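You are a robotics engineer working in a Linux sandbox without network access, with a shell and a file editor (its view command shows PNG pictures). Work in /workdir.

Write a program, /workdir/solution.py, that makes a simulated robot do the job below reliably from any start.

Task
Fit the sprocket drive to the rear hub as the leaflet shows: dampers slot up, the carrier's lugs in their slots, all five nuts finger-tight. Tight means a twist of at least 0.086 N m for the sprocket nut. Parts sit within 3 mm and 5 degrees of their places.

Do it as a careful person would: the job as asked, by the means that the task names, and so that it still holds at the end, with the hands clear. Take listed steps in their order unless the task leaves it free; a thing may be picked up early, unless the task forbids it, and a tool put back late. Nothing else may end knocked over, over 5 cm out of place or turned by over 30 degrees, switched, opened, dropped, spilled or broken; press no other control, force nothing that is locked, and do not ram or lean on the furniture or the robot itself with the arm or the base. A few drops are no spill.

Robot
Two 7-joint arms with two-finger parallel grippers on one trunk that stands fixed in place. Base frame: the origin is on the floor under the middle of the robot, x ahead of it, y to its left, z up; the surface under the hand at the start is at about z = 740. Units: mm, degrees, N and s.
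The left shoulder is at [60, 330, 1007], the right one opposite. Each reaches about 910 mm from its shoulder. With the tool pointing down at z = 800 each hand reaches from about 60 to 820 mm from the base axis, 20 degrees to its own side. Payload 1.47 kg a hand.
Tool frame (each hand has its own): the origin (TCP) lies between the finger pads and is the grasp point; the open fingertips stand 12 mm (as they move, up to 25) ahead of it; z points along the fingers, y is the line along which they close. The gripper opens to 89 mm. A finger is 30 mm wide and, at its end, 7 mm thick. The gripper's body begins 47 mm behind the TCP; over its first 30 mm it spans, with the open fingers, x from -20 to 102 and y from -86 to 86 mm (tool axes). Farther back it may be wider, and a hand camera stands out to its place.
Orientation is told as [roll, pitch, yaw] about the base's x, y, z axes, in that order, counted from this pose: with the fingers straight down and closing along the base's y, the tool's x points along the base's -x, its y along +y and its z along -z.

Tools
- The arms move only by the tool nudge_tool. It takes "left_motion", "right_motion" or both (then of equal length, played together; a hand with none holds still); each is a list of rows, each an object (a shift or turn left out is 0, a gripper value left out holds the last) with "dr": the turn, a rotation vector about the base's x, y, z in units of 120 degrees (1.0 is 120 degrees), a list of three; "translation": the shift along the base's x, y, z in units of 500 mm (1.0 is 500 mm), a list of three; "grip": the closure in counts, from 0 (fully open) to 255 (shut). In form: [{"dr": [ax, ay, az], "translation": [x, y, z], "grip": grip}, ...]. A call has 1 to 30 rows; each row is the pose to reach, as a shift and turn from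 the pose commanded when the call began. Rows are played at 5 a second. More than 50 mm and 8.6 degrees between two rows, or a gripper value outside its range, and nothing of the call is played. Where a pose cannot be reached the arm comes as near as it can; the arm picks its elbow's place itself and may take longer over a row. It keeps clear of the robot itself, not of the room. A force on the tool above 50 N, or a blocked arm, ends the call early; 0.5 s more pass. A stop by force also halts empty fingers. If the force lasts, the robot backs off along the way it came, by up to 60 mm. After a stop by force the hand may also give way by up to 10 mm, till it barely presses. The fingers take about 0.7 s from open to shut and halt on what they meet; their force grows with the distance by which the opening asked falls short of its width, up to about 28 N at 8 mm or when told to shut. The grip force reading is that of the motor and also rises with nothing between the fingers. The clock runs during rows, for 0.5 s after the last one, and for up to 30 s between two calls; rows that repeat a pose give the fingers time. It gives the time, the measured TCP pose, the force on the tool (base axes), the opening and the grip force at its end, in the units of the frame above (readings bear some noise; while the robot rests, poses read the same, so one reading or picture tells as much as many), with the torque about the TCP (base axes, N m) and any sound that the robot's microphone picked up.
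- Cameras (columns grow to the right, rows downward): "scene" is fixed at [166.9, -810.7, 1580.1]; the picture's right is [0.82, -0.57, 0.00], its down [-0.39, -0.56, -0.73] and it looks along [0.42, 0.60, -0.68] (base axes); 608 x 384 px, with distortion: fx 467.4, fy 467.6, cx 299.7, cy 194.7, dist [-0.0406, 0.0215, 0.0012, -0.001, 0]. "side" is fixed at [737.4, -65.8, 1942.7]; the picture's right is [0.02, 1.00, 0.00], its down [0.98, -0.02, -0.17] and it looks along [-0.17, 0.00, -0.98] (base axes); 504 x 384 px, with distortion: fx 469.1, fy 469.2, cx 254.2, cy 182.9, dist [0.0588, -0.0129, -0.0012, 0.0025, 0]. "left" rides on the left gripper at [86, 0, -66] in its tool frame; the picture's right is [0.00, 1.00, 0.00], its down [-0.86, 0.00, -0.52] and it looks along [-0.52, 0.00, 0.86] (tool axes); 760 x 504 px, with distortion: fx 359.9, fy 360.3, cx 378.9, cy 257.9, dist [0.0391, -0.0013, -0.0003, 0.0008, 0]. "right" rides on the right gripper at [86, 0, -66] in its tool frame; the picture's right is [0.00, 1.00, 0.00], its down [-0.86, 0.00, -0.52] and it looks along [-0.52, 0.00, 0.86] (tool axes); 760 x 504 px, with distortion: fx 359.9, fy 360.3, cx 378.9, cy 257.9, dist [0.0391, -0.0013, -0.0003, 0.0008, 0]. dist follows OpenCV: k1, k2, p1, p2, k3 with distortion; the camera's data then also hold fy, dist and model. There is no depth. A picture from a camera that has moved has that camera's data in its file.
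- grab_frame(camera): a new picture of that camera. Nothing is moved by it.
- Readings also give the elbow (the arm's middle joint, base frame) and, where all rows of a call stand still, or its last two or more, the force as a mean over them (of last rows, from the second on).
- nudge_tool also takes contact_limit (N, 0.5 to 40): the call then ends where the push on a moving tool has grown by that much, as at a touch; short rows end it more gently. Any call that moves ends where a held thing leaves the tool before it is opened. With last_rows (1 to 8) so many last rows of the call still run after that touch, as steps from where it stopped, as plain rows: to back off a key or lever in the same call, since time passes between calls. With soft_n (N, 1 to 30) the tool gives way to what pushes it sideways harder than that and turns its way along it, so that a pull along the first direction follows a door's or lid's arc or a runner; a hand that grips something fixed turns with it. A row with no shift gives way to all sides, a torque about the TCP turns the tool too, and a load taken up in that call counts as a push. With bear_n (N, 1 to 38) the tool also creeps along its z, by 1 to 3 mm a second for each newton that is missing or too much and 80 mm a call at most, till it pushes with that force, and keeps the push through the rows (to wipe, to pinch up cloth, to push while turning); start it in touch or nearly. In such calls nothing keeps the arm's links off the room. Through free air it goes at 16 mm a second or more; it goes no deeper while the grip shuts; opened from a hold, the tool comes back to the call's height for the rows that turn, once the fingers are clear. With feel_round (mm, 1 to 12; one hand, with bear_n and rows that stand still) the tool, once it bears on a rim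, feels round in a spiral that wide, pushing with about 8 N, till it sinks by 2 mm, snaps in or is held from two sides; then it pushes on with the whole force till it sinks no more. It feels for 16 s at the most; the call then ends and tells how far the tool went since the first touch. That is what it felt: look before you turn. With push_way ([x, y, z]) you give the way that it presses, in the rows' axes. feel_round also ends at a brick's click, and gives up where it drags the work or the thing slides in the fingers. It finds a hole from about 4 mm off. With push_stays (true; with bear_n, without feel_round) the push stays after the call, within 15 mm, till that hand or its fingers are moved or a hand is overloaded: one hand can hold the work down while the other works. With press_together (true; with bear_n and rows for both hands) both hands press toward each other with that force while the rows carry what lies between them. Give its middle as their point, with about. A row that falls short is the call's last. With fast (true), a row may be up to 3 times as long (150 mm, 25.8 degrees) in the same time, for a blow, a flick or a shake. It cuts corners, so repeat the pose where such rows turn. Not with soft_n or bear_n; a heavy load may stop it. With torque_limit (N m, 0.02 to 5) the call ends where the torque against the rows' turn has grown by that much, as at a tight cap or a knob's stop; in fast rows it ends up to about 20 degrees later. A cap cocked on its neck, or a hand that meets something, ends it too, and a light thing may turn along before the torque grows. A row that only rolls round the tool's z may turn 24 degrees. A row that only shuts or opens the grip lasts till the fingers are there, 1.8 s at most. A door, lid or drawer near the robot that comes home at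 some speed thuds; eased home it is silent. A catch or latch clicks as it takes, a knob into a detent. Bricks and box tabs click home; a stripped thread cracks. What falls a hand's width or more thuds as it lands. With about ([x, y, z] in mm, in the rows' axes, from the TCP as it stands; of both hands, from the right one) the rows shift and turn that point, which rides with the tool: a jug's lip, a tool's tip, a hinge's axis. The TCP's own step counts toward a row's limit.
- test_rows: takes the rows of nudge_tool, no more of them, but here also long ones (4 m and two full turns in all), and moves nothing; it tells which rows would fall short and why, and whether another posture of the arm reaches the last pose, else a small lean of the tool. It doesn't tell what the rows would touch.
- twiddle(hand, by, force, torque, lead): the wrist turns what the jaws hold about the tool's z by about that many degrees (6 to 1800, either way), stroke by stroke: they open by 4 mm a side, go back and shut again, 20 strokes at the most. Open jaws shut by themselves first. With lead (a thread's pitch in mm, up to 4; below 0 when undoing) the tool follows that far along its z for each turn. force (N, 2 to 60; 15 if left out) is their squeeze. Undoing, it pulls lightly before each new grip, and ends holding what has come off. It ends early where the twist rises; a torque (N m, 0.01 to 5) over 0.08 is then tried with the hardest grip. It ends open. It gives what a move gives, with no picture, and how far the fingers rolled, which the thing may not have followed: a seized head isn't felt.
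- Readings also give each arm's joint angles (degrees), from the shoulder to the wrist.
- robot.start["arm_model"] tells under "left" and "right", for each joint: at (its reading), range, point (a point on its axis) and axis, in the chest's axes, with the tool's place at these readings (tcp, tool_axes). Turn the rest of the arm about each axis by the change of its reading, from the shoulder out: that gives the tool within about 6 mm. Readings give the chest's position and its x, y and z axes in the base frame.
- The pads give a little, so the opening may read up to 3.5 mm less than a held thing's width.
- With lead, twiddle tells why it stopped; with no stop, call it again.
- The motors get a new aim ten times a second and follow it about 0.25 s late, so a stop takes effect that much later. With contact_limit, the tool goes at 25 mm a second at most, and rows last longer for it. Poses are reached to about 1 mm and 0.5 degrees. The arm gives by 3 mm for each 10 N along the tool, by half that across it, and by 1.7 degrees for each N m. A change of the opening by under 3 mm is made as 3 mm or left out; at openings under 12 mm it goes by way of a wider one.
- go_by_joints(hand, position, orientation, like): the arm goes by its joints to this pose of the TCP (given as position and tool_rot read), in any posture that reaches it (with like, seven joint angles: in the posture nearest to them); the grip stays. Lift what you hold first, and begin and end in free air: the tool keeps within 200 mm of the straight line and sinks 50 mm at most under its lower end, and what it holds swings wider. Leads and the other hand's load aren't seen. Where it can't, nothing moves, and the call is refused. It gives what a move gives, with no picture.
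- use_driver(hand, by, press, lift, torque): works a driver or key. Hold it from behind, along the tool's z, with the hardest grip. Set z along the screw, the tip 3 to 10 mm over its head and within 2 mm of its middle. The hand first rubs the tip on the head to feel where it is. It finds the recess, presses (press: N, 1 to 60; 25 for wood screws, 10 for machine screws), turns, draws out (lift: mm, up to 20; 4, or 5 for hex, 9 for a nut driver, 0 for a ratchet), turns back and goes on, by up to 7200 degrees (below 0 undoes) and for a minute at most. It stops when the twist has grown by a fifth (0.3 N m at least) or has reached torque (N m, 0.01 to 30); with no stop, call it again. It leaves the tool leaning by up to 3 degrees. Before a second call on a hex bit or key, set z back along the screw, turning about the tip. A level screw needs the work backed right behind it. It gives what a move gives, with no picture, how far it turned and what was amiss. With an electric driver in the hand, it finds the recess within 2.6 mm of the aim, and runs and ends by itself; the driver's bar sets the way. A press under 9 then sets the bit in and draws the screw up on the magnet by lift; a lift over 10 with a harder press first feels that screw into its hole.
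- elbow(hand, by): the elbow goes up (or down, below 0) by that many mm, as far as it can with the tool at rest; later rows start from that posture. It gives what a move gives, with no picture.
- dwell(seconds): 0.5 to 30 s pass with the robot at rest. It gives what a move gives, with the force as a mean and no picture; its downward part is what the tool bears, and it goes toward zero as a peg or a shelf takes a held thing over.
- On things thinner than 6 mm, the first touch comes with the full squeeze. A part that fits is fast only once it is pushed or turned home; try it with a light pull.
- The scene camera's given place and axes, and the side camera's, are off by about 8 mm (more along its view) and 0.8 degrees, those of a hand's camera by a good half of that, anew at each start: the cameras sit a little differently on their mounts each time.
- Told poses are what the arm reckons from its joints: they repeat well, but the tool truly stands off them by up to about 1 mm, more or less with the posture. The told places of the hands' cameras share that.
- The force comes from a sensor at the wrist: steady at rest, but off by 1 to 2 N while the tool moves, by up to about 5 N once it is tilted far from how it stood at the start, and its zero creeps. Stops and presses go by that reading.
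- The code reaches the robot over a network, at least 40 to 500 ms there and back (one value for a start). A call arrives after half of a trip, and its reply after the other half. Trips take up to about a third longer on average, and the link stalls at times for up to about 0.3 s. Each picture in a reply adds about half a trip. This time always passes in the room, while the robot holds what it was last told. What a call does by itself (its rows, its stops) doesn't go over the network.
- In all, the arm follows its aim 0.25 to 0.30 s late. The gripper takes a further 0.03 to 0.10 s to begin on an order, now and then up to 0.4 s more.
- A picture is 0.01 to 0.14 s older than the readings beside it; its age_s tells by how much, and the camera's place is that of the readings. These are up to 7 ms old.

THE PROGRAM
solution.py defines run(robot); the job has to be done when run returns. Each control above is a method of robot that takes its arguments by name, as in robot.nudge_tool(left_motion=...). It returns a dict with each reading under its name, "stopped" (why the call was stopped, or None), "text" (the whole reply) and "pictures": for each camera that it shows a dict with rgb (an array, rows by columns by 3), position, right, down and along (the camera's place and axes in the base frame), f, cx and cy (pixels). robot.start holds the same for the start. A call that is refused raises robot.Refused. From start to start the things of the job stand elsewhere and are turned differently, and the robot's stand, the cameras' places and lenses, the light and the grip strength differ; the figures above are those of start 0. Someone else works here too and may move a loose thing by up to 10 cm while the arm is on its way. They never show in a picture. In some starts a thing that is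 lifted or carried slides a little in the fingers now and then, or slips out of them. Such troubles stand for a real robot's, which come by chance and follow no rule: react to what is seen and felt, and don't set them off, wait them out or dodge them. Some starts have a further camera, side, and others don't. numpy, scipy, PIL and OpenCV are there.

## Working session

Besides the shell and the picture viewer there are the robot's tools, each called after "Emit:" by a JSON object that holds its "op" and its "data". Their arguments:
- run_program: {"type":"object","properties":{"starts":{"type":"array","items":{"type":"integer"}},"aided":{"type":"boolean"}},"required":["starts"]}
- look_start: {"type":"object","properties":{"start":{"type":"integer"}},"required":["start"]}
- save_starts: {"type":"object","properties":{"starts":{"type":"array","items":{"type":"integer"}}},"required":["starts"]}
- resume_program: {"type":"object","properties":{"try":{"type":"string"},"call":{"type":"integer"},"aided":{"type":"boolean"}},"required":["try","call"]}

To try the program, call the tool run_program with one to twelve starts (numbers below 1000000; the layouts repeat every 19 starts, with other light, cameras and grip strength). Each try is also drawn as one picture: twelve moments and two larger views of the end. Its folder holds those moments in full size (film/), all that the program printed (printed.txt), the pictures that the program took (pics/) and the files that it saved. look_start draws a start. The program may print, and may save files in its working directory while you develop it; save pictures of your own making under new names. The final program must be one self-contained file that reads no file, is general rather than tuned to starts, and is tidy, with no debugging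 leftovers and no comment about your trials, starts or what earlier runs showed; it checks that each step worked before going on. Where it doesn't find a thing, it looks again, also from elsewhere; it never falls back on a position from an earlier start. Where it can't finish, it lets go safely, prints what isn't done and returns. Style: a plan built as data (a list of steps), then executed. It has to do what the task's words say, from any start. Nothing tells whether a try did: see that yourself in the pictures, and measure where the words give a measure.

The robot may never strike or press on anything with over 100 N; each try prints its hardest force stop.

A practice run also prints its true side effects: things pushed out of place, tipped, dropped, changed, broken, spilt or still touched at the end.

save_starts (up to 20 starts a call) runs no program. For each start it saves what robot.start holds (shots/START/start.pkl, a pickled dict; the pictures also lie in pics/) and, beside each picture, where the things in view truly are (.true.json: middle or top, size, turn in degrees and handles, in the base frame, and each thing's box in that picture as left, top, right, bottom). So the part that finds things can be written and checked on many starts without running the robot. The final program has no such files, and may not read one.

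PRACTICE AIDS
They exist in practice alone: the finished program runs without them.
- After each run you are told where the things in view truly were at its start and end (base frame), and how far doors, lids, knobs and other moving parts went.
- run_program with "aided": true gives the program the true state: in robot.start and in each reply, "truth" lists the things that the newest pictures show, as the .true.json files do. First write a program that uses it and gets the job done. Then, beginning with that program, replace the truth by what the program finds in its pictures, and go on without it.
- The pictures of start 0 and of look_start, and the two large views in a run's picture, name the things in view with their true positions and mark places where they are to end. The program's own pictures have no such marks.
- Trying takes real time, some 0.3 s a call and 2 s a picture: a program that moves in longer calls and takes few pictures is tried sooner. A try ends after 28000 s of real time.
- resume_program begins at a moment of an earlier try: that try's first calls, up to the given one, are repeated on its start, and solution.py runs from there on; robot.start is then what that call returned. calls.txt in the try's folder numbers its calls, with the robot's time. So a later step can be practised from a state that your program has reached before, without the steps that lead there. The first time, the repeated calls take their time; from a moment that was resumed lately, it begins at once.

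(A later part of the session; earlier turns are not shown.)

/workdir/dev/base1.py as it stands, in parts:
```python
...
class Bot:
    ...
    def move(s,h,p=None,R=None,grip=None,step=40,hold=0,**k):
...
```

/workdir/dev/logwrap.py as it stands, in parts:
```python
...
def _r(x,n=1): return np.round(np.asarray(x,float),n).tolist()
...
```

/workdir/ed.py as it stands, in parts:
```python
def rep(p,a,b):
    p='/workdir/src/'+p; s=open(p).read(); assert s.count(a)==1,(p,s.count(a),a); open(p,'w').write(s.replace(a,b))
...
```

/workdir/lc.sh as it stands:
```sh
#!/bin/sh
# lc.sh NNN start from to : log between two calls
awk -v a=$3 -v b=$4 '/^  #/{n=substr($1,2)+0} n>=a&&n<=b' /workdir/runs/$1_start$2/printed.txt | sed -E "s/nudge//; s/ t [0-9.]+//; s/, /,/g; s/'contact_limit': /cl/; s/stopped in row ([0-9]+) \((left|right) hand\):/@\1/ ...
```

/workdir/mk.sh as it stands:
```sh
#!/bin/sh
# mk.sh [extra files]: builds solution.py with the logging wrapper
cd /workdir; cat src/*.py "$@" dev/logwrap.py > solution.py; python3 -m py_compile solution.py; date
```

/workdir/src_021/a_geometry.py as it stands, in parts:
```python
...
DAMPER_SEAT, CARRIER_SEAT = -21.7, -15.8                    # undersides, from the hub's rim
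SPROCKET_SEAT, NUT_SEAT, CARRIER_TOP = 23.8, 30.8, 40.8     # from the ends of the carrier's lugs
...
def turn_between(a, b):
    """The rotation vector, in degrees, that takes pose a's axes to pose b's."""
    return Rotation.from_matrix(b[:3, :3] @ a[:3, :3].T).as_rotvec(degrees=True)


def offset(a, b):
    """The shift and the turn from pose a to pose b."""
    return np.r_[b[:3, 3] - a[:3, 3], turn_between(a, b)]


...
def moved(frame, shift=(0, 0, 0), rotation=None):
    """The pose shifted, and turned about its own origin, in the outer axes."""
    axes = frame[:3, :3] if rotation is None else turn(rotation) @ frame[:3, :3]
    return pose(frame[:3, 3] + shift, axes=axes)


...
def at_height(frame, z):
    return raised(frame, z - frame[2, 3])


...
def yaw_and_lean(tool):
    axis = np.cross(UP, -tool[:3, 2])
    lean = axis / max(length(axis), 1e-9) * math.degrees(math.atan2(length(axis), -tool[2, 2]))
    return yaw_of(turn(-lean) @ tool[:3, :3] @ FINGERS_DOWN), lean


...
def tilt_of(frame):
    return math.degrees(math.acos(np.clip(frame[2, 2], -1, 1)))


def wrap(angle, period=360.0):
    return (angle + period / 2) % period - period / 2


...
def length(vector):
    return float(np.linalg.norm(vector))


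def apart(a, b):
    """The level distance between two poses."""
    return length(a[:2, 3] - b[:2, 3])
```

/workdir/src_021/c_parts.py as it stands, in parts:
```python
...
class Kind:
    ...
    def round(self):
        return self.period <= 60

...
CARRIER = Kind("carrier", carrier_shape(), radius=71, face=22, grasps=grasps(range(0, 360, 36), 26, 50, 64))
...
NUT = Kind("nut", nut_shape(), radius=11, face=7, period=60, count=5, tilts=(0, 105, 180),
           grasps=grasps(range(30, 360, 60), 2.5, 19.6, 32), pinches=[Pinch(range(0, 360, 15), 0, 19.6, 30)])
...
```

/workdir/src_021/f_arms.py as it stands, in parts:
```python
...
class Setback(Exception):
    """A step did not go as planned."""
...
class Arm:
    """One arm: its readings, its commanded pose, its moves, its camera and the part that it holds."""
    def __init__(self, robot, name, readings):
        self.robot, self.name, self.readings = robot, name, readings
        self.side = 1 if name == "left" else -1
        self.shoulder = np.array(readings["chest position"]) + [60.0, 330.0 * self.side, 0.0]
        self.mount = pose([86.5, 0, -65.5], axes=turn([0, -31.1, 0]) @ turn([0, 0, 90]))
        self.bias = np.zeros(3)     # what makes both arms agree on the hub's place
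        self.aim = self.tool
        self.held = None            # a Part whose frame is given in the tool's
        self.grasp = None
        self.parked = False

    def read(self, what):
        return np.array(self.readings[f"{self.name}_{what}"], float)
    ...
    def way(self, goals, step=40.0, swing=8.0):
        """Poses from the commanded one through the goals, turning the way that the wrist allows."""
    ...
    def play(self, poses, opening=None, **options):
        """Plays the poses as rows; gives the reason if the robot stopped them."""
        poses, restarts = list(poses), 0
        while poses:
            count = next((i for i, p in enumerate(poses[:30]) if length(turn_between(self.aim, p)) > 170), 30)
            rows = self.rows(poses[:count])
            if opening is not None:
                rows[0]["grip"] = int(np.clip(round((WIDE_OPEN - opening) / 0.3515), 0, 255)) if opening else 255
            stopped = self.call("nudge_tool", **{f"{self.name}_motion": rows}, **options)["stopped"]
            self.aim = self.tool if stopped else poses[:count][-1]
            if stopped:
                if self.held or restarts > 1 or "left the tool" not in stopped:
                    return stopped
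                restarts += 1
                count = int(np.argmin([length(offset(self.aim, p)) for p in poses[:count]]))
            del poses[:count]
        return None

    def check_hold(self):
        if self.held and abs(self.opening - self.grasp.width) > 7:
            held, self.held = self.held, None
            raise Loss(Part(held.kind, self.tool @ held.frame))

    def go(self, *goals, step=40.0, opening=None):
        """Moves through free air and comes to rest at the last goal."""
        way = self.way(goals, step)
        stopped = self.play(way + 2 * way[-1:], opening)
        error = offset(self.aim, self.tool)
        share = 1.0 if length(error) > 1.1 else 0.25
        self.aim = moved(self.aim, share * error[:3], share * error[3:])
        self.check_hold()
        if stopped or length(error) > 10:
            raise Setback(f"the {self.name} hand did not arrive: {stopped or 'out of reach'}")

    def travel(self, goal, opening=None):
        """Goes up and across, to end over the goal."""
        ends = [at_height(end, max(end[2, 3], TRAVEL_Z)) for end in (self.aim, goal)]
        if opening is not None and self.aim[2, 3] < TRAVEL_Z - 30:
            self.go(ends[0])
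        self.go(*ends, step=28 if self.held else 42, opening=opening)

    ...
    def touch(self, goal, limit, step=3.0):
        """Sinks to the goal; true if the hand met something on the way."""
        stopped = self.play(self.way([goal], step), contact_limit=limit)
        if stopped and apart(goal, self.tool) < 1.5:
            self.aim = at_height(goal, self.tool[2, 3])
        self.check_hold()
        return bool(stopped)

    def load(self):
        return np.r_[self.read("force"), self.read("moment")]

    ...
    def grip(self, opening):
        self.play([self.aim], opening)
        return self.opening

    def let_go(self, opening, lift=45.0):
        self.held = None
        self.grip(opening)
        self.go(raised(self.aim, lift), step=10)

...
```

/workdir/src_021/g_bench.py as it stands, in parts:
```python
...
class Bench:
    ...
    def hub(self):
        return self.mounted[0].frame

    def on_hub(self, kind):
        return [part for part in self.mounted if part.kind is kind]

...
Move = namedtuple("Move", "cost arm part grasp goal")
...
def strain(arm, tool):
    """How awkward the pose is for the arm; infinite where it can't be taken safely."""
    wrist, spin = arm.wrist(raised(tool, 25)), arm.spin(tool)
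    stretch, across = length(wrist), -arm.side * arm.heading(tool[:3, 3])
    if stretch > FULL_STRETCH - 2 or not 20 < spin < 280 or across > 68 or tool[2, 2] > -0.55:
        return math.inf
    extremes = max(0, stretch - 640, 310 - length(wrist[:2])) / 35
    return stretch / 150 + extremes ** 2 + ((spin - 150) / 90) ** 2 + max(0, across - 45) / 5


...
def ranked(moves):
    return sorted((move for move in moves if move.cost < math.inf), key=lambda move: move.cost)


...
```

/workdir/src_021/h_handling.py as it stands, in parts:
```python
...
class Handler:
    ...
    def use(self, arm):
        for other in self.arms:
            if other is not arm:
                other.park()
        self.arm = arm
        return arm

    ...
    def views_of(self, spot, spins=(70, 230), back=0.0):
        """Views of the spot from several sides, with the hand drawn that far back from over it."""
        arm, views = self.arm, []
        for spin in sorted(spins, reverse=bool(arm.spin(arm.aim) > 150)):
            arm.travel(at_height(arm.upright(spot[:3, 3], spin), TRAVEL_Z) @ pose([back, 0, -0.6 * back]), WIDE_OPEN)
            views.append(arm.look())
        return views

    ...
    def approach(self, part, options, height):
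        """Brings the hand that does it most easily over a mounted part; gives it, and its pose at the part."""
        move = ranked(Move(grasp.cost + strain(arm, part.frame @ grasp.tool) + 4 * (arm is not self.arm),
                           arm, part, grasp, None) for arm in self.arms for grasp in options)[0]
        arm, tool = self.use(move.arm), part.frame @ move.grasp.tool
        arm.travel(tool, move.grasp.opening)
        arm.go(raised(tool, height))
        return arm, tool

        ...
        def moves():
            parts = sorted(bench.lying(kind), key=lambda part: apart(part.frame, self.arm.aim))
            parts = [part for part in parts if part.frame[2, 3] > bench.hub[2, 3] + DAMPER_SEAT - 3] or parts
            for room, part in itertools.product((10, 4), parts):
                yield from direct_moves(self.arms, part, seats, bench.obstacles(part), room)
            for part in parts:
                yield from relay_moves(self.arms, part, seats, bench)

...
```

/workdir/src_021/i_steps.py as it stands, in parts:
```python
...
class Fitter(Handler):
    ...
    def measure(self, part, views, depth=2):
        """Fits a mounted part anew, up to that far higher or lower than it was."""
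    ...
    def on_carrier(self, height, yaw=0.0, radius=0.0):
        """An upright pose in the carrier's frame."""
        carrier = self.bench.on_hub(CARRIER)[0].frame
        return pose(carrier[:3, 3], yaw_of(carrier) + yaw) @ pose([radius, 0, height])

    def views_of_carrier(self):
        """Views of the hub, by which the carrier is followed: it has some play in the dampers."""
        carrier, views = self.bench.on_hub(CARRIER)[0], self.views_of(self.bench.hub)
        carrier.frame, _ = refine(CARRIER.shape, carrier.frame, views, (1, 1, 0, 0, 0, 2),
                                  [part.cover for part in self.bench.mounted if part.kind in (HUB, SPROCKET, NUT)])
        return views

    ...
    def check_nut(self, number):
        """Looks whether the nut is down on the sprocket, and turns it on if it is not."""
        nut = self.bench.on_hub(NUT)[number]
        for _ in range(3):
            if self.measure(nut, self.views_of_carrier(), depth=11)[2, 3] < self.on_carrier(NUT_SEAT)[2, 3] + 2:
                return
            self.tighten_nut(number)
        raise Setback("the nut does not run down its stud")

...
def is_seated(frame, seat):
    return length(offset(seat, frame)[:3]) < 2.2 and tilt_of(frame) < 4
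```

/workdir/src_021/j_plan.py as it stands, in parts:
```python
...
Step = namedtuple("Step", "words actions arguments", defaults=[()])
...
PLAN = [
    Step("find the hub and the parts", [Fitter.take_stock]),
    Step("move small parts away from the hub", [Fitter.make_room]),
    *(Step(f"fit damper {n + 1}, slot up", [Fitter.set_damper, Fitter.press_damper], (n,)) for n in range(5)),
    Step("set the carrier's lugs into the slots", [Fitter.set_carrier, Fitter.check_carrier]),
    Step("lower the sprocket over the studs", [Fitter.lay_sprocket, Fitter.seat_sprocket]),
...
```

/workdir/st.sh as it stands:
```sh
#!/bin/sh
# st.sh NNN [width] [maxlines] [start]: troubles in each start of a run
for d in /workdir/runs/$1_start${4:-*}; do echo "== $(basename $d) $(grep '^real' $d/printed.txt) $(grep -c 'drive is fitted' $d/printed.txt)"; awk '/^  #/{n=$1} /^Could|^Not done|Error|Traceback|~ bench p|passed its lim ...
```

```bash
cd /workdir && cat ed.py && cat > e.py <<'E'
from ed import *
rep('f_arms', """        self.grasp = None
        self.parked = False
""", """        self.grasp = None
        self.parked = False
        self.missed = []            # poses of which the hand fell short
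""")
rep('f_arms', """    def go(self, *goals, step=40.0, opening=None):""", """    def fall_short(self, goal):
        self.missed.append(goal)
        self.aim = self.tool
        raise Setback(f"the {self.name} hand fell short of its goal")

    def go(self, *goals, step=40.0, opening=None):""")
rep('f_arms', """        if stopped or length(error) > 10:
            raise Setback(f"the {self.name} hand did not arrive: {stopped or 'out of reach'}")
""", """        if stopped:
            raise Setback(f"the {self.name} hand was stopped: {stopped}")
        if length(error) > 10:
            self.fall_short(goals[-1])
""")
rep('f_arms', """        self.check_hold()
        return bool(stopped)
""", """        self.check_hold()
        if not stopped and length(offset(self.aim, self.tool)) > 6:
            self.fall_short(goal)
        return bool(stopped)
""")
rep('g_bench', """        return math.inf
    extremes =""", """        return math.inf
    if any(apart(tool, missed) < 12 and length(turn_between(tool, missed)) < 12 for missed in arm.missed):
        return math.inf
    extremes =""")
rep('h_handling', """        move = ranked(Move(grasp.cost + strain(arm, part.frame @ grasp.tool) + 4 * (arm is not self.arm),
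                           arm, part, grasp, None) for arm in self.arms for grasp in options)[0]
        arm, tool = self.use(move.arm), part.frame @ move.grasp.tool
        arm.travel(tool, move.grasp.opening)
""", """        moves = ranked(Move(grasp.cost + strain(arm, part.frame @ grasp.tool) + 4 * (arm is not self.arm),
                            arm, part, grasp, None) for arm in self.arms for grasp in options)
        if not moves:
            raise Setback(f"no hand reaches the {part.kind.name}")
        arm, tool = self.use(moves[0].arm), part.frame @ moves[0].grasp.tool
        arm.travel(tool, moves[0].grasp.opening)
""")
rep('i_steps', """        \"\"\"An upright pose in the carrier's frame.\"\"\"
        carrier = self.bench.on_hub(CARRIER)[0].frame
""", """        \"\"\"An upright pose in the frame of the seated carrier.\"\"\"
        carrier = at_height(self.bench.on_hub(CARRIER)[0].frame, self.bench.hub[2, 3] + CARRIER_SEAT)
""")
rep('i_steps', "self.on_carrier(NUT_SEAT)[2, 3] + 2:", "self.on_carrier(NUT_SEAT)[2, 3] + 2.5:")
rep('i_steps', "< 2.2 and tilt_of(frame) < 4", "< 2.8 and tilt_of(frame) < 4")
E
python3 e.py; diff -r src_021 src | grep -c '^[<>]'; ./lc.sh 021 108 500 665 | grep -E "measure|twidd|STEP" | cut -c1-210 | sed -n 1,32p
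```

```text
def rep(p,a,b):
    p='/workdir/src/'+p; s=open(p).read(); assert s.count(a)==1,(p,s.count(a),a); open(p,'w').write(s.replace(a,b))
def fn(p,name,new):
    """replace def name (function or method) by new text"""
    import ast
    p='/workdir/src/'+p; s=open(p).read(); L=s.split('\n')
    ns=[n for n in ast.walk(ast.parse(s)) if isinstance(n,(ast.FunctionDef,ast.ClassDef)) and n.name==name]; assert len(ns)==1,(name,len(ns)); n=ns[0]
    a=min([n.lineno]+[d.lineno for d in n.decorator_list])-1
    L[a:n.end_lineno+(0 if new else 1 if n.col_offset else 2)]=new.strip('\n').split('\n') if new else []
    open(p,'w').write('\n'.join(L))
0
 ~ measure ['nut'] p89 [417.1,5.2,870.0] 166.7 d [0.1,0.1,-9.9,0.2,0.4,52.8] fit 0.88
STEP [10] screw on nut 2 call 504
 #519 r twidd {'by': 1800,'lead': 1.5,'torque': 0.14} [502.7,65.7,902.0] 67.9 F [0.3,-0.4,0.0] o 29.7 0.1 j 152 fingers rolled: 1090.0 | strokes: 7
 #520 r twidd {'by': 1800,'lead': 1.5,'torque': 0.14} [501.8,66.5,897.9] 56.8 F [0.5,-0.6,0.2] o 30.4 0.1 j 161 fingers rolled: 1090.0 | strokes: 7
 #521 r twidd {'by': 1800,'lead': 1.5,'torque': 0.14} [501.9,66.2,898.2] -135.3 F [0.7,-0.7,0.0] o 28.3 0.1 j 2 fingers rolled: 11.0 | strokes: 2 | stopped: the twist at the wrist rose to the torque asked for
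 ~ measure ['nut'] p94 [502.7,66.8,870.3] -135.4 d [0.9,0.4,-9.6,0.3,0.7,-3.2] fit 0.81
STEP [11] screw on nut 3 call 527
 #544 l twidd {'by': 1800,'lead': 1.5,'torque': 0.14} [398.1,68.9,901.7] -58.9 F [0.3,0.2,1.0] o 30.1 0.1 j -158 fingers rolled: 1060.0 | strokes: 7
 #545 l twidd {'by': 1800,'lead': 1.5,'torque': 0.14} [398.6,67.8,897.1] 0.5 F [0.2,0.4,1.2] o 29.0 0.1 j -105 fingers rolled: 1031.0 | strokes: 8 | stopped: the twist at the wrist rose to the torque asked for
 ~ measure ['nut'] p99 [397.7,66.2,871.9] -121.8 d [0.0,-0.6,-8.0,-0.3,0.3,46.3] fit 0.9
 #555 l twidd {'by': 1800,'lead': 1.5,'torque': 0.14} [396.8,67.4,899.1] 57.2 F [0.5,0.4,1.3] o 30.4 0.0 j -89 fingers rolled: 22.0 | strokes: 2 | stopped: the twist at the wrist rose to the torque asked for
 ~ measure ['nut'] p101 [397.0,66.9,869.7] -122.8 d [-0.7,0.7,-2.2,0.3,0.2,-1.1] fit 0.93
STEP [12] screw on nut 4 call 561
 #578 r twidd {'by': 1800,'lead': 1.5,'torque': 0.14} [481.5,5.0,902.4] 65.7 F [0.9,-0.3,0.1] o 29.7 0.1 j 153 fingers rolled: 1080.0 | strokes: 7
 #579 r twidd {'by': 1800,'lead': 1.5,'torque': 0.14} [482.1,4.7,897.2] 65.3 F [0.9,-0.5,0.2] o 30.4 0.1 j 153 fingers rolled: 1080.0 | strokes: 7
 #580 r twidd {'by': 1800,'lead': 1.5,'torque': 0.14} [482.2,4.8,897.1] -91.3 F [1.1,-0.5,0.3] o 30.4 0.0 j -44 fingers rolled: 31.0 | strokes: 2 | stopped: the twist at the wrist rose to the torque asked for
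 ~ measure ['nut'] p106 [482.4,5.5,870.2] -151.5 d [0.3,-0.0,-9.7,0.1,0.6,52.3] fit 0.79
STEP [13] screw on nut 5 call 586
 #601 r twidd {'by': 1800,'lead': 1.5,'torque': 0.14} [449.9,104.3,902.3] 59.6 F [0.8,-0.3,0.3] o 29.7 0.0 j 165 fingers rolled: 1110.0 | strokes: 7
 #602 r twidd {'by': 1800,'lead': 1.5,'torque': 0.14} [449.0,103.5,898.1] [0.3,-1.0,69.8] F [0.9,-0.5,0.1] o 29.7 0.1 j 156 fingers rolled: 1070.0 | strokes: 7
 #603 r twidd {'by': 1800,'lead': 1.5,'torque': 0.14} [449.3,103.9,897.9] -129.0 F [1.1,-0.3,-0.1] o 28.3 0.0 j 2 fingers rolled: 11.0 | strokes: 2 | stopped: the twist at the wrist rose to the torque asked for
 ~ measure ['nut'] p111 [449.3,104.7,870.2] -70.1 d [0.7,0.1,-9.7,0.2,-0.1,49.3] fit 0.89
STEP [14] tighten nut 1 call 609
 #613 r twidd {'by': 1800,'lead': 1.5,'torque': 0.14} [417.5,5.3,897.5] -75.6 F [1.2,-0.4,0.1] o 30.4 0.1 j -58 fingers rolled: 31.0 | strokes: 2 | stopped: the twist at the wrist rose to the torque asked for
STEP [15] tighten nut 2 call 614
 #619 r twidd {'by': 1800,'lead': 1.5,'torque': 0.14} [502.4,67.0,897.3] -81.4 F [1.1,-0.6,0.5] o 30.4 0.0 j -48 fingers rolled: 32.0 | strokes: 2 | stopped: the twist at the wrist rose to the torque asked for
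STEP [16] tighten nut 3 call 620
 #625 r twidd {'by': 1800,'lead': 1.5,'torque': 0.14} [397.4,66.8,896.8] -64.4 F [0.8,-0.6,0.2] o 30.4 0.1 j -59 fingers rolled: 31.0 | strokes: 2 | stopped: the twist at the wrist rose to the torque asked for
STEP [17] tighten nut 4 call 626
 #631 r twidd {'by': 1800,'lead': 1.5,'torque': 0.14} [482.3,5.8,897.6] -122.3 F [1.0,-0.4,0.5] o 29.7 0.0 j -13 fingers rolled: 1.0 | strokes: 2 | stopped: the twist at the wrist rose to the torque asked for
STEP [18] tighten nut 5 call 632
 #637 r twidd {'by': 1800,'lead': 1.5,'torque': 0.14} [449.1,104.6,897.3] -131.8 F [1.0,-0.5,0.1] o 30.4 0.0 j 6 fingers rolled: 22.0 | strokes: 2 | stopped: the twist at the wrist rose to the torque asked forTraceback (most recent call last):
  File "/workdir/e.py", line 2, in <module>
    rep('f_arms', """        self.grasp = None
    ~~~^^^^^^^^^^^^^^^^^^^^^^^^^^^^^^^^^^^^^^^
            self.parked = False
            ^^^^^^^^^^^^^^^^^^^
    ...<2 lines>...
            self.missed = []            # poses of which the hand fell short
            ^^^^^^^^^^^^^^^^^^^^^^^^^^^^^^^^^^^^^^^^^^^^^^^^^^^^^^^^^^^^^^^^
    """)
    ^^^^
  File "/workdir/ed.py", line 2, in rep
    p='/workdir/src/'+p; s=open(p).read(); assert s.count(a)==1,(p,s.count(a),a); open(p,'w').write(s.replace(a,b))
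                           ~~~~^^^
FileNotFoundError: [Errno 2] No such file or directory: '/workdir/src/f_arms'
```

```bash
cd /workdir && sed -i -E "s/rep\('([a-z]_[a-z]+)',/rep('\1.py',/" e.py && python3 e.py; diff -r src_021 src | grep -c '^[<>]'
grep -ihoE "(crack|thud|sound|click)[^|]{0,60}" runs/021_start*/printed.txt runs/019_start*/printed.txt | sort | uniq -c
echo; for d in runs/021_start*; do echo -n "$(basename $d): "; awk '/^STEP .*tighten nut/{t=1} /^STEP .*collar/{t=0} t&&/twidd/{match($0,/fingers rolled: [0-9.]+/); printf "%s%s ", substr($0,RSTART+16,RLENGTH-18), ($0~/torque asked/?"T":"-")}' $d/printed.txt; echo; done
```

```text
34
      3 thud 

021_start100: 22T 31T 31T 31T 29T 
021_start101: 29T 1T 22T 29T 29T 
021_start102: 31T 31T 31T 31T 29T 
021_start104: 29T 28T 30T 28T 30T 
021_start105: 31T 22T 30T 31T 31T 
021_start107: 22T 29T 1T 31T 22T 
021_start108: 31T 32T 31T 1T 22T 
021_start109: 22T 29T 29T 31T 31T 
021_start112: 1T 29T 30T 30T 29T 
021_start96: 28T 30T 30T 28T 29T 
021_start97: 30T 30T 28T 29T 30T 
021_start98: 30T 30T 1T 30T 30T 
```

```bash
cd /workdir && cat > dev/inject2.py <<'E'

# dev only: lets parts fall during carries, and probes the finished nuts' tightness
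_rng=np.random.default_rng(); _n=[0]
_DM=_rng.random()<.45
INJECT={'damper':.5} if _DM else {'nut':.25,'collar':.5,'carrier':.35,'sprocket':.25}; MOST=3
_go0=Arm.go
def _go(s,*goals,step=40.,opening=None):
    if _sys._getframe(1).f_code.co_name=='carry' and goals[-1][2,3]>870 and _n[0]<MOST and _rng.random()<INJECT.get(s.held.kind.name,0):
        _n[0]+=1; way=s.way(goals,step); k=int(len(way)*_rng.uniform(.45,1.05))
        s.play(way[:max(0,k-2)]); s.check_hold(); s.play(way[max(0,k-2):k+1] or way[-1:],s.grasp.width+12); s.play([s.aim]*3); s.grip(0)
        print('  ~ bench p INJECT',s.held.kind.name,k,len(way),_r((s.tool@s.held.frame)[:3,3],0)); s.check_hold(); goals=goals[-1:]
    return _go0(s,*goals,step=step,opening=opening)
Arm.go=_go
def _probe(s,n):
    nut=s.bench.on_hub(NUT)[n]
    def true():
        T=[t for t in _L.pics[-1]['truth'] or [] if 'nut' in str(t.get('name',t))]
        return min(T,key=lambda t:length(np.array(t['middle'][:2])-nut.frame[:2,3])) if T else None
    s.measure(nut,s.views_of_carrier()); a=true()
    arm,tool=s.approach(nut,[g._replace(opening=28) for g in NUT.grasps],16)
    arm.touch(tool,limit=5,step=4); m0=arm.load()[5]; arm.grip(0); arm.play([arm.aim]*3); y0=yaw_and_lean(arm.tool)[0]; out=[(0,round(arm.load()[5]-m0,3))]
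    for _ in range(24):
        g=moved(arm.aim,rotation=[0,0,-.5]); arm.play([g]*3); m=arm.load()[5]-m0
        out.append((round(wrap(yaw_and_lean(arm.tool)[0]-y0),1),round(m,3)))
        if abs(m)>.11: break
    arm.let_go(28); s.views_of(s.bench.hub,(150,)); b=true()
    print('PROBE',n,[(float(x),float(y)) for x,y in out],'before',a,'after',b)
PLAN[:]=PLAN[:7]+PLAN[-1:] if _DM else PLAN[:-1]+[Step('probe',[_probe],(n,)) for n in range(5)]+PLAN[-1:]
E
python3 - <<'E'
import pickle
m=pickle.load(open('/workdir/runs/019_start42/meta.pkl','rb'))
print([t for t in m[-1]['truth'] if 'nut' in str(t)][0])
E
./mk.sh dev/inject2.py
```

```text
{'name': 'sprocket nut', 'centre': [483.0, -44.0, 875.0], 'size': [22.0, 22.0, 11.0], 'yaw': -126.0, 'tilt': 0, 'foot_top_z': [870.0, 881.0]}
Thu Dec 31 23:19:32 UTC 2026
```

```bash
cd /workdir && sed -i "s/t\['middle'\]\[:2\])-nut.frame\[:2,3\])) if T else None/t['centre'][:2])-nut.frame[:2,3]))['yaw'] if T else None/" dev/inject2.py && grep -n "centre" dev/inject2.py && ./mk.sh dev/inject2.py
```

```text
18:        return min(T,key=lambda t:length(np.array(t['centre'][:2])-nut.frame[:2,3]))['yaw'] if T else None
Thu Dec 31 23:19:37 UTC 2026
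```

Emit:
{"op": "run_program", "data": {"starts": [113,114,115,117,118,120,122,124,125,129], "aided": true}}

```text
start 113: the program ran to its end; ended at 1174 s after 489 calls; force stops 0; side effects: none; picture: runs/022_start113/film.png
truly, at the start (base frame, mm): rubber damper middle [408.0, 494.0, 751.0], turned -152.0 degrees; rubber damper middle [248.0, 162.0, 751.0], turned 17.0 degrees; rubber damper middle [504.0, 425.0, 751.0], turned -105.0 degrees; rubber damper middle [560.0, 562.0, 751.0], turned 2.0 degrees; rubber damper middle [362.0, 272.0, 751.0], turned 13.0 degrees; sprocket carrier middle [524.0, 288.0, 760.0], turned -9.0 degrees; rear sprocket middle [507.0, -227.0, 761.0], turned -90.0 degrees; axle collar middle [287.0, 422.0, 748.0], turned 118.0 degrees; sprocket nut middle [444.0, -83.0, 746.0], turned 115.0 degrees; sprocket nut middle [286.0, -414.0, 746.0], turned 165.0 degrees; sprocket nut middle [355.0, -66.0, 746.0], turned 4.0 degrees; sprocket nut middle [313.0, 120.0, 746.0], turned 138.0 degrees; sprocket nut middle [300.0, -63.0, 746.0], turned -111.0 degrees; sprocket rest middle [507.0, -227.0, 749.0], turned -90.0 degrees
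truly, at the end (base frame, mm): rubber damper middle [422.0, 138.0, 844.0], turned 126.0 degrees; rubber damper middle [477.0, 139.0, 844.0], turned 54.0 degrees; rubber damper middle [404.0, 86.0, 844.0], turned -162.0 degrees; rubber damper middle [451.0, 52.0, 844.0], turned -90.0 degrees; rubber damper middle [496.0, 86.0, 844.0], turned -18.0 degrees; sprocket carrier middle [524.0, 288.0, 760.0], turned -9.0 degrees; rear sprocket middle [507.0, -227.0, 761.0], turned -90.0 degrees; axle collar middle [287.0, 422.0, 748.0], turned 118.0 degrees; sprocket nut middle [444.0, -83.0, 746.0], turned 115.0 degrees; sprocket nut middle [286.0, -414.0, 746.0], turned 165.0 degrees; sprocket nut middle [355.0, -66.0, 746.0], turned 4.0 degrees; sprocket nut middle [280.0, 30.0, 746.0], turned -150.0 degrees; sprocket nut middle [300.0, -63.0, 746.0], turned -111.0 degrees

start 114: the program ran to its end; ended at 1698 s after 742 calls; force stops 0; side effects: none; picture: runs/022_start114/film.png
truly, at the start (base frame, mm): rubber damper middle [447.0, 242.0, 751.0], turned 113.0 degrees; rubber damper middle [451.0, 151.0, 751.0], turned -92.0 degrees; rubber damper middle [655.0, 258.0, 751.0], turned -179.0 degrees; rubber damper middle [551.0, 337.0, 751.0], turned -41.0 degrees; rubber damper middle [541.0, 259.0, 751.0], turned -76.0 degrees; sprocket carrier middle [625.0, 77.0, 760.0], turned -126.0 degrees; rear sprocket middle [608.0, -431.0, 761.0], turned -90.0 degrees; axle collar middle [722.0, -159.0, 748.0], turned -2.0 degrees; sprocket nut middle [703.0, -283.0, 746.0], turned -107.0 degrees; sprocket nut middle [631.0, -292.0, 746.0], turned 172.0 degrees; sprocket nut middle [673.0, -568.0, 746.0], turned 71.0 degrees; sprocket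 nut middle [417.0, -267.0, 746.0], turned 62.0 degrees; sprocket nut middle [578.0, -296.0, 746.0], turned 179.0 degrees
truly, at the end (base frame, mm): rubber damper middle [628.0, -112.0, 844.0], turned 55.0 degrees; rubber damper middle [600.0, -197.0, 844.0], turned -90.0 degrees; rubber damper middle [572.0, -112.0, 844.0], turned 126.0 degrees; rubber damper middle [645.0, -164.0, 844.0], turned -18.0 degrees; rubber damper middle [555.0, -165.0, 844.0], turned -162.0 degrees; sprocket carrier middle [600.0, -150.0, 860.0], turned -162.0 degrees; rear sprocket middle [532.0, -129.0, 863.0], turned -171.0 degrees; axle collar middle [430.0, -30.0, 748.0], turned 58.0 degrees; sprocket nut middle [703.0, -283.0, 746.0], turned -107.0 degrees; sprocket nut middle [430.0, -330.0, 746.0], turned -76.0 degrees; sprocket nut middle [673.0, -568.0, 746.0], turned 71.0 degrees; sprocket nut middle [417.0, -267.0, 746.0], turned 62.0 degrees; sprocket nut middle [430.0, 31.0, 746.0], turned -16.0 degrees; sprocket rest middle [608.0, -431.0, 749.0], turned -90.0 degrees

start 115: the program ran to its end; ended at 651 s after 376 calls; force stops 0; side effects: none; picture: runs/022_start115/film.png
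truly, at the start (base frame, mm): rubber damper middle [372.0, 270.0, 751.0], turned 20.0 degrees; rubber damper middle [652.0, 566.0, 751.0], turned 37.0 degrees; rubber damper middle [353.0, 398.0, 751.0], turned -124.0 degrees; rubber damper middle [461.0, 504.0, 751.0], turned 16.0 degrees; rubber damper middle [746.0, 445.0, 751.0], turned -143.0 degrees; sprocket carrier middle [566.0, 303.0, 760.0], turned 131.0 degrees; rear sprocket middle [451.0, -103.0, 761.0], turned -95.0 degrees; axle collar middle [345.0, 542.0, 748.0], turned 107.0 degrees; sprocket nut middle [489.0, -334.0, 746.0], turned 10.0 degrees; sprocket nut middle [316.0, -329.0, 746.0], turned -22.0 degrees; sprocket nut middle [498.0, -257.0, 746.0], turned 113.0 degrees; sprocket nut middle [312.0, 80.0, 746.0], turned -57.0 degrees; sprocket nut middle [310.0, -104.0, 746.0], turned -93.0 degrees
truly, at the end (base frame, mm): rubber damper middle [455.0, 85.0, 844.0], turned -162.0 degrees; rubber damper middle [472.0, 138.0, 844.0], turned 126.0 degrees; rubber damper middle [500.0, 53.0, 844.0], turned -90.0 degrees; rubber damper middle [528.0, 138.0, 844.0], turned 55.0 degrees; rubber damper middle [545.0, 86.0, 844.0], turned -18.0 degrees; sprocket carrier middle [566.0, 303.0, 760.0], turned 131.0 degrees; rear sprocket middle [451.0, -103.0, 761.0], turned -95.0 degrees; axle collar middle [345.0, 542.0, 748.0], turned 107.0 degrees; sprocket nut middle [489.0, -334.0, 746.0], turned 10.0 degrees; sprocket nut middle [316.0, -329.0, 746.0], turned -22.0 degrees; sprocket nut middle [498.0, -257.0, 746.0], turned 113.0 degrees; sprocket nut middle [312.0, 80.0, 746.0], turned -57.0 degrees; sprocket nut middle [310.0, -104.0, 746.0], turned -93.0 degrees

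start 117: the program ran to its end; ended at 1409 s after 695 calls; force stops 0; side effects: none; picture: runs/022_start117/film.png
truly, at the start (base frame, mm): rubber damper middle [638.0, 282.0, 751.0], turned 86.0 degrees; rubber damper middle [728.0, 397.0, 751.0], turned 125.0 degrees; rubber damper middle [463.0, 214.0, 751.0], turned 46.0 degrees; rubber damper middle [563.0, 290.0, 751.0], turned -180.0 degrees; rubber damper middle [490.0, 91.0, 751.0], turned 17.0 degrees; sprocket carrier middle [658.0, 164.0, 760.0], turned 87.0 degrees; rear sprocket middle [648.0, -313.0, 761.0], turned -87.0 degrees; axle collar middle [749.0, -63.0, 748.0], turned -21.0 degrees; sprocket nut middle [457.0, -310.0, 746.0], turned -88.0 degrees; sprocket nut middle [395.0, -21.0, 746.0], turned -116.0 degrees; sprocket nut middle [746.0, -172.0, 746.0], turned -60.0 degrees; sprocket nut middle [409.0, -359.0, 746.0], turned -180.0 degrees; sprocket nut middle [439.0, -169.0, 746.0], turned 92.0 degrees
truly, at the end (base frame, mm): rubber damper middle [628.0, -11.0, 844.0], turned 54.0 degrees; rubber damper middle [645.0, -65.0, 844.0], turned -18.0 degrees; rubber damper middle [572.0, -12.0, 844.0], turned 126.0 degrees; rubber damper middle [555.0, -65.0, 844.0], turned -162.0 degrees; rubber damper middle [600.0, -98.0, 844.0], turned -90.0 degrees; sprocket carrier middle [640.0, 67.0, 803.0], turned 74.0 degrees; rear sprocket middle [648.0, -313.0, 761.0], turned -87.0 degrees; axle collar middle [430.0, -241.0, 748.0], turned 37.0 degrees; sprocket nut middle [457.0, -310.0, 746.0], turned -88.0 degrees; sprocket nut middle [395.0, -21.0, 746.0], turned -116.0 degrees; sprocket nut middle [746.0, -172.0, 746.0], turned -60.0 degrees; sprocket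 nut middle [409.0, -359.0, 746.0], turned -180.0 degrees; sprocket nut middle [439.0, -169.0, 746.0], turned 92.0 degrees

start 118: the program ran to its end; ended at 945 s after 452 calls; force stops 0; side effects: none; picture: runs/022_start118/film.png
truly, at the start (base frame, mm): rubber damper middle [330.0, 311.0, 751.0], turned -97.0 degrees; rubber damper middle [602.0, 445.0, 751.0], turned -159.0 degrees; rubber damper middle [319.0, 138.0, 751.0], turned -37.0 degrees; rubber damper middle [418.0, 429.0, 751.0], turned 135.0 degrees; rubber damper middle [405.0, 556.0, 751.0], turned 135.0 degrees; sprocket carrier middle [469.0, 278.0, 760.0], turned 79.0 degrees; rear sprocket middle [488.0, -213.0, 761.0], turned -86.0 degrees; axle collar middle [278.0, 23.0, 748.0], turned -149.0 degrees; sprocket nut middle [464.0, -374.0, 746.0], turned -154.0 degrees; sprocket nut middle [318.0, -153.0, 746.0], turned 7.0 degrees; sprocket nut middle [332.0, -349.0, 746.0], turned 78.0 degrees; sprocket nut middle [297.0, -413.0, 746.0], turned 131.0 degrees; sprocket nut middle [358.0, -404.0, 746.0], turned -90.0 degrees; sprocket rest middle [488.0, -213.0, 749.0], turned -86.0 degrees
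truly, at the end (base frame, mm): rubber damper middle [405.0, -15.0, 844.0], turned -162.0 degrees; rubber damper middle [450.0, -48.0, 844.0], turned -89.0 degrees; rubber damper middle [478.0, 39.0, 844.0], turned 54.0 degrees; rubber damper middle [422.0, 39.0, 844.0], turned 127.0 degrees; rubber damper middle [495.0, -15.0, 844.0], turned -18.0 degrees; sprocket carrier middle [468.0, 278.0, 760.0], turned 79.0 degrees; rear sprocket middle [488.0, -213.0, 761.0], turned -86.0 degrees; axle collar middle [278.0, 23.0, 748.0], turned -149.0 degrees; sprocket nut middle [464.0, -374.0, 746.0], turned -154.0 degrees; sprocket nut middle [318.0, -153.0, 746.0], turned 7.0 degrees; sprocket nut middle [332.0, -349.0, 746.0], turned 78.0 degrees; sprocket nut middle [297.0, -413.0, 746.0], turned 131.0 degrees; sprocket nut middle [358.0, -404.0, 746.0], turned -90.0 degrees

start 120: the program ran to its end; ended at 1006 s after 478 calls; force stops 0; side effects: none; picture: runs/022_start120/film.png
truly, at the start (base frame, mm): rubber damper middle [343.0, 510.0, 751.0], turned 145.0 degrees; rubber damper middle [290.0, 279.0, 751.0], turned 85.0 degrees; rubber damper middle [565.0, 316.0, 751.0], turned 24.0 degrees; rubber damper middle [398.0, 408.0, 751.0], turned 16.0 degrees; rubber damper middle [598.0, 479.0, 751.0], turned 52.0 degrees; sprocket carrier middle [438.0, 269.0, 760.0], turned 5.0 degrees; rear sprocket middle [498.0, -212.0, 761.0], turned -81.0 degrees; axle collar middle [473.0, 407.0, 748.0], turned -51.0 degrees; sprocket nut middle [403.0, -47.0, 746.0], turned -60.0 degrees; sprocket nut middle [290.0, 74.0, 746.0], turned 84.0 degrees; sprocket nut middle [295.0, -159.0, 746.0], turned 80.0 degrees; sprocket nut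 middle [530.0, -65.0, 746.0], turned 130.0 degrees; sprocket nut middle [263.0, 1.0, 746.0], turned 141.0 degrees; sprocket rest middle [498.0, -212.0, 749.0], turned -81.0 degrees
truly, at the end (base frame, mm): rubber damper middle [496.0, 86.0, 844.0], turned -18.0 degrees; rubber damper middle [450.0, 52.0, 844.0], turned -90.0 degrees; rubber damper middle [405.0, 85.0, 844.0], turned -162.0 degrees; rubber damper middle [478.0, 138.0, 844.0], turned 55.0 degrees; rubber damper middle [422.0, 138.0, 844.0], turned 126.0 degrees; sprocket carrier middle [438.0, 269.0, 760.0], turned 5.0 degrees; rear sprocket middle [498.0, -212.0, 761.0], turned -81.0 degrees; axle collar middle [473.0, 407.0, 748.0], turned -51.0 degrees; sprocket nut middle [278.0, 177.0, 746.0], turned -31.0 degrees; sprocket nut middle [341.0, 328.0, 746.0], turned -148.0 degrees; sprocket nut middle [295.0, -159.0, 746.0], turned 80.0 degrees; sprocket nut middle [530.0, -65.0, 746.0], turned 130.0 degrees; sprocket nut middle [263.0, 1.0, 746.0], turned 141.0 degrees

start 122: the program ran to its end; ended at 2262 s after 797 calls; force stops 1, the hardest at 50 N; side effects: none; picture: runs/022_start122/film.png
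truly, at the start (base frame, mm): rubber damper middle [342.0, 581.0, 751.0], turned -177.0 degrees; rubber damper middle [349.0, 675.0, 751.0], turned -60.0 degrees; rubber damper middle [284.0, 220.0, 751.0], turned 52.0 degrees; rubber damper middle [618.0, 514.0, 751.0], turned -87.0 degrees; rubber damper middle [257.0, 602.0, 751.0], turned -23.0 degrees; sprocket carrier middle [434.0, 444.0, 760.0], turned -7.0 degrees; rear sprocket middle [499.0, -121.0, 761.0], turned -93.0 degrees; axle collar middle [287.0, 298.0, 748.0], turned 174.0 degrees; sprocket nut middle [282.0, -270.0, 746.0], turned 35.0 degrees; sprocket nut middle [317.0, 86.0, 746.0], turned 121.0 degrees; sprocket nut middle [494.0, 56.0, 746.0], turned 48.0 degrees; sprocket nut middle [590.0, 122.0, 746.0], turned 59.0 degrees; sprocket nut middle [270.0, -75.0, 746.0], turned -157.0 degrees; sprocket rest middle [499.0, -121.0, 749.0], turned -93.0 degrees
truly, at the end (base frame, mm): rubber damper middle [478.0, 238.0, 844.0], turned 55.0 degrees; rubber damper middle [495.0, 186.0, 844.0], turned -18.0 degrees; rubber damper middle [451.0, 153.0, 844.0], turned -90.0 degrees; rubber damper middle [422.0, 238.0, 844.0], turned 126.0 degrees; sprocket carrier middle [450.0, 200.0, 860.0], turned -18.0 degrees; rear sprocket middle [451.0, 200.0, 866.0], turned -90.0 degrees; axle collar middle [450.0, 200.0, 888.0], turned -139.0 degrees; sprocket nut middle [398.0, 217.0, 875.0], turned 59.0 degrees; sprocket nut middle [483.0, 155.0, 875.0], turned -124.0 degrees; sprocket nut middle [450.0, 255.0, 875.0], turned 87.0 degrees; sprocket nut middle [418.0, 155.0, 875.0], turned 106.0 degrees; sprocket nut middle [502.0, 217.0, 875.0], turned -46.0 degrees

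start 124: the program ran to its end; ended at 1149 s after 529 calls; force stops 0; side effects: none; picture: runs/022_start124/film.png
truly, at the start (base frame, mm): rubber damper middle [750.0, 491.0, 751.0], turned -88.0 degrees; rubber damper middle [536.0, 575.0, 751.0], turned 98.0 degrees; rubber damper middle [469.0, 312.0, 751.0], turned 1.0 degrees; rubber damper middle [400.0, 429.0, 751.0], turned 49.0 degrees; rubber damper middle [535.0, 469.0, 751.0], turned 39.0 degrees; sprocket carrier middle [609.0, 276.0, 760.0], turned -96.0 degrees; rear sprocket middle [584.0, -241.0, 761.0], turned -87.0 degrees; axle collar middle [373.0, 93.0, 748.0], turned -80.0 degrees; sprocket nut middle [385.0, 9.0, 746.0], turned 69.0 degrees; sprocket nut middle [504.0, -126.0, 746.0], turned -172.0 degrees; sprocket nut middle [356.0, -140.0, 746.0], turned -43.0 degrees; sprocket nut middle [379.0, -296.0, 746.0], turned 93.0 degrees; sprocket nut middle [358.0, -93.0, 746.0], turned -19.0 degrees; sprocket rest middle [584.0, -241.0, 749.0], turned -87.0 degrees
truly, at the end (base frame, mm): rubber damper middle [505.0, 35.0, 844.0], turned -161.0 degrees; rubber damper middle [596.0, 35.0, 844.0], turned -18.0 degrees; rubber damper middle [532.0, 216.0, 756.0], turned 49.0 degrees; rubber damper middle [578.0, 88.0, 844.0], turned 54.0 degrees; rubber damper middle [601.0, 173.0, 751.0], turned -69.0 degrees; sprocket carrier middle [609.0, 276.0, 760.0], turned -95.0 degrees; rear sprocket middle [584.0, -241.0, 761.0], turned -87.0 degrees; axle collar middle [373.0, 93.0, 748.0], turned -80.0 degrees; sprocket nut middle [385.0, 9.0, 746.0], turned 69.0 degrees; sprocket nut middle [504.0, -126.0, 746.0], turned -172.0 degrees; sprocket nut middle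 [356.0, -140.0, 746.0], turned -43.0 degrees; sprocket nut middle [379.0, -296.0, 746.0], turned 93.0 degrees; sprocket nut middle [358.0, -93.0, 746.0], turned -19.0 degrees

start 125: the program ran to its end; ended at 598 s after 352 calls; force stops 0; side effects: none; picture: runs/022_start125/film.png
truly, at the start (base frame, mm): rubber damper middle [308.0, 314.0, 751.0], turned 45.0 degrees; rubber damper middle [456.0, 511.0, 751.0], turned 93.0 degrees; rubber damper middle [347.0, 206.0, 751.0], turned -159.0 degrees; rubber damper middle [353.0, 455.0, 751.0], turned 68.0 degrees; rubber damper middle [411.0, 680.0, 751.0], turned -44.0 degrees; sprocket carrier middle [517.0, 369.0, 760.0], turned 24.0 degrees; rear sprocket middle [533.0, -138.0, 761.0], turned -89.0 degrees; axle collar middle [666.0, 259.0, 748.0], turned -97.0 degrees; sprocket nut middle [416.0, -36.0, 746.0], turned 107.0 degrees; sprocket nut middle [314.0, 101.0, 746.0], turned -109.0 degrees; sprocket nut middle [443.0, -301.0, 746.0], turned 144.0 degrees; sprocket nut middle [649.0, 32.0, 746.0], turned -158.0 degrees; sprocket nut middle [317.0, -14.0, 746.0], turned 102.0 degrees
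truly, at the end (base frame, mm): rubber damper middle [545.0, 135.0, 844.0], turned -18.0 degrees; rubber damper middle [472.0, 188.0, 844.0], turned 126.0 degrees; rubber damper middle [455.0, 134.0, 844.0], turned -162.0 degrees; rubber damper middle [528.0, 188.0, 844.0], turned 55.0 degrees; rubber damper middle [501.0, 102.0, 844.0], turned -90.0 degrees; sprocket carrier middle [517.0, 369.0, 760.0], turned 24.0 degrees; rear sprocket middle [533.0, -138.0, 761.0], turned -89.0 degrees; axle collar middle [666.0, 259.0, 748.0], turned -97.0 degrees; sprocket nut middle [416.0, -36.0, 746.0], turned 107.0 degrees; sprocket nut middle [314.0, 101.0, 746.0], turned -109.0 degrees; sprocket nut middle [443.0, -301.0, 746.0], turned 144.0 degrees; sprocket nut middle [649.0, 32.0, 746.0], turned -158.0 degrees; sprocket nut middle [317.0, -14.0, 746.0], turned 102.0 degrees

start 129: the program ran to its end; ended at 748 s after 387 calls; force stops 0; side effects: none; picture: runs/022_start129/film.png
truly, at the start (base frame, mm): rubber damper middle [517.0, 434.0, 751.0], turned -2.0 degrees; rubber damper middle [451.0, 173.0, 751.0], turned 89.0 degrees; rubber damper middle [286.0, 61.0, 751.0], turned -143.0 degrees; rubber damper middle [592.0, 484.0, 751.0], turned -60.0 degrees; rubber damper middle [380.0, 531.0, 751.0], turned -15.0 degrees; sprocket carrier middle [517.0, 298.0, 760.0], turned -100.0 degrees; rear sprocket middle [485.0, -230.0, 761.0], turned -90.0 degrees; axle collar middle [590.0, 122.0, 748.0], turned -167.0 degrees; sprocket nut middle [545.0, -107.0, 746.0], turned -18.0 degrees; sprocket nut middle [388.0, -363.0, 746.0], turned 92.0 degrees; sprocket nut middle [334.0, -118.0, 746.0], turned 65.0 degrees; sprocket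 nut middle [316.0, -203.0, 746.0], turned 164.0 degrees; sprocket nut middle [273.0, -382.0, 746.0], turned -134.0 degrees; sprocket rest middle [485.0, -230.0, 749.0], turned -90.0 degrees
truly, at the end (base frame, mm): rubber damper middle [478.0, 89.0, 857.0], turned 54.0 degrees; rubber damper middle [451.0, 173.0, 751.0], turned 89.0 degrees; rubber damper middle [405.0, 35.0, 844.0], turned -162.0 degrees; rubber damper middle [592.0, 484.0, 751.0], turned -60.0 degrees; rubber damper middle [380.0, 531.0, 751.0], turned -15.0 degrees; sprocket carrier middle [517.0, 298.0, 760.0], turned -100.0 degrees; rear sprocket middle [485.0, -230.0, 761.0], turned -90.0 degrees; axle collar middle [279.0, 150.0, 748.0], turned 46.0 degrees; sprocket nut middle [545.0, -107.0, 746.0], turned -18.0 degrees; sprocket nut middle [388.0, -363.0, 746.0], turned 92.0 degrees; sprocket nut middle [334.0, -118.0, 746.0], turned 65.0 degrees; sprocket nut middle [316.0, -203.0, 746.0], turned 164.0 degrees; sprocket nut middle [273.0, -382.0, 746.0], turned -134.0 degrees
```

```bash
cd /workdir; grep -h PROBE runs/022_start*/printed.txt | sed 's/, /,/g'; for s in 124 129; do ./st.sh 022 120 34 $s; done; for s in 113 115 118 120 125; do echo $s $(grep -c INJECT runs/022_start$s/printed.txt) $(grep -c "got away" runs/022_start$s/printed.txt); done
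```

```text
PROBE 0 [(0.0,0.0),(-0.3,0.14)] before -124.0 after -124.0
PROBE 1 [(0.0,-0.02),(-0.4,0.03),(-0.8,0.08),(-1.2,-0.02),(-1.8,0.09),(-2.2,0.09),(-2.8,0.11),(-3.3,-0.03),(-3.7,0.12)] before 87.0 after 87.0
PROBE 2 [(0.0,0.0),(-0.5,0.02),(-1.0,0.0),(-1.5,0.02),(-2.0,-0.01),(-2.5,0.01),(-3.0,-0.03),(-3.4,0.05),(-3.9,0.09),(-4.6,0.04),(-5.0,0.0),(-5.4,0.13)] before 111.0 after 106.0
PROBE 3 [(0.0,0.03),(-0.3,0.14)] before -46.0 after -46.0
PROBE 4 [(0.0,0.04),(0.0,0.06),(-0.5,0.18)] before 59.0 after 59.0
== 022_start124 real 1310 sim 1148.5 0
#65 p INJECT damper 19 25 [533,181,867]
#65 ! the damper got away.
#74 p24 new [(damper,[524,208,755],90,.75)]
#80 p27 => (damper,[524,208,755],90,.7)
#129 p INJECT damper 17 23 [590,135,867]
#129 ! the damper got away.
#138 p35 new [(damper,[601,173,740],0,.75)]
#144 p38 => (damper,[601,173,740],0,.71)
#196 p INJECT damper 13 27 [567,290,793]
#196 ! the damper got away.
#252 p66 new [(damper,[573,344,761],37,.75)]
#258 p69 => (damper,[573,345,761],37,.77)
#261 move left damper [573,344,761] tilt 37 lean 13 w 31.7 -> [370,300,740] tilt 0 lean 30 cost 21
#281 p74 new [(damper,[370,300,740],0,.79)]
#287 p77 => (damper,[370,300,740],0,.78)
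#337 ! the damper got away.
#346 p85 new [(damper,[601,173,740],0,.72)]
#352 p88 => (damper,[601,172,740],0,.73)
#364 ! the damper got away.
#373 p93 new [(damper,[601,172,740],0,.74)]
#379 p96 => (damper,[601,172,740],0,.73)
#391 ! the damper got away.
#400 p101 new [(damper,[600,172,740],0,.72)]
#406 p104 => (damper,[601,172,740],0,.74)
#418 ! the damper got away.
#427 p109 new [(damper,[601,172,740],0,.75)]
#433 p112 => (damper,[601,172,740],0,.67)
#445 ! the damper got away.
#454 p117 new [(damper,[601,173,740],0,.75)]
#460 p120 => (damper,[601,172,740],0,.74)
#472 ! the damper got away.
#481 p125 new [(damper,[601,173,740],0,.74)]
#487 p128 => (damper,[601,173,740],0,.75)
#499 ! the damper got away.
== 022_start129 real 832 sim 747.9 0
#118 ! the damper got away.
#176 p50 new [(damper,[476,88,847],23,.86)]
#182 p53 => (damper,[476,88,847],23,.76)
#210 ! no damper lay where a hand can take it.
#239 ! no damper lay where a hand can take it.
#268 ! no damper lay where a hand can take it.
#297 ! no damper lay where a hand can take it.
#326 ! no damper lay where a hand can take it.
#355 ! no damper lay where a hand can take it.
#384 ! no damper lay where a hand can take it.
#387 Not done: fit damper 2,slot up; fit damper 3,slot up; fit damper 4,slot up; fit damper 5,slot up; set the carriers 
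113 3 3
115 3 3
118 3 4
120 3 3
125 1 2
```

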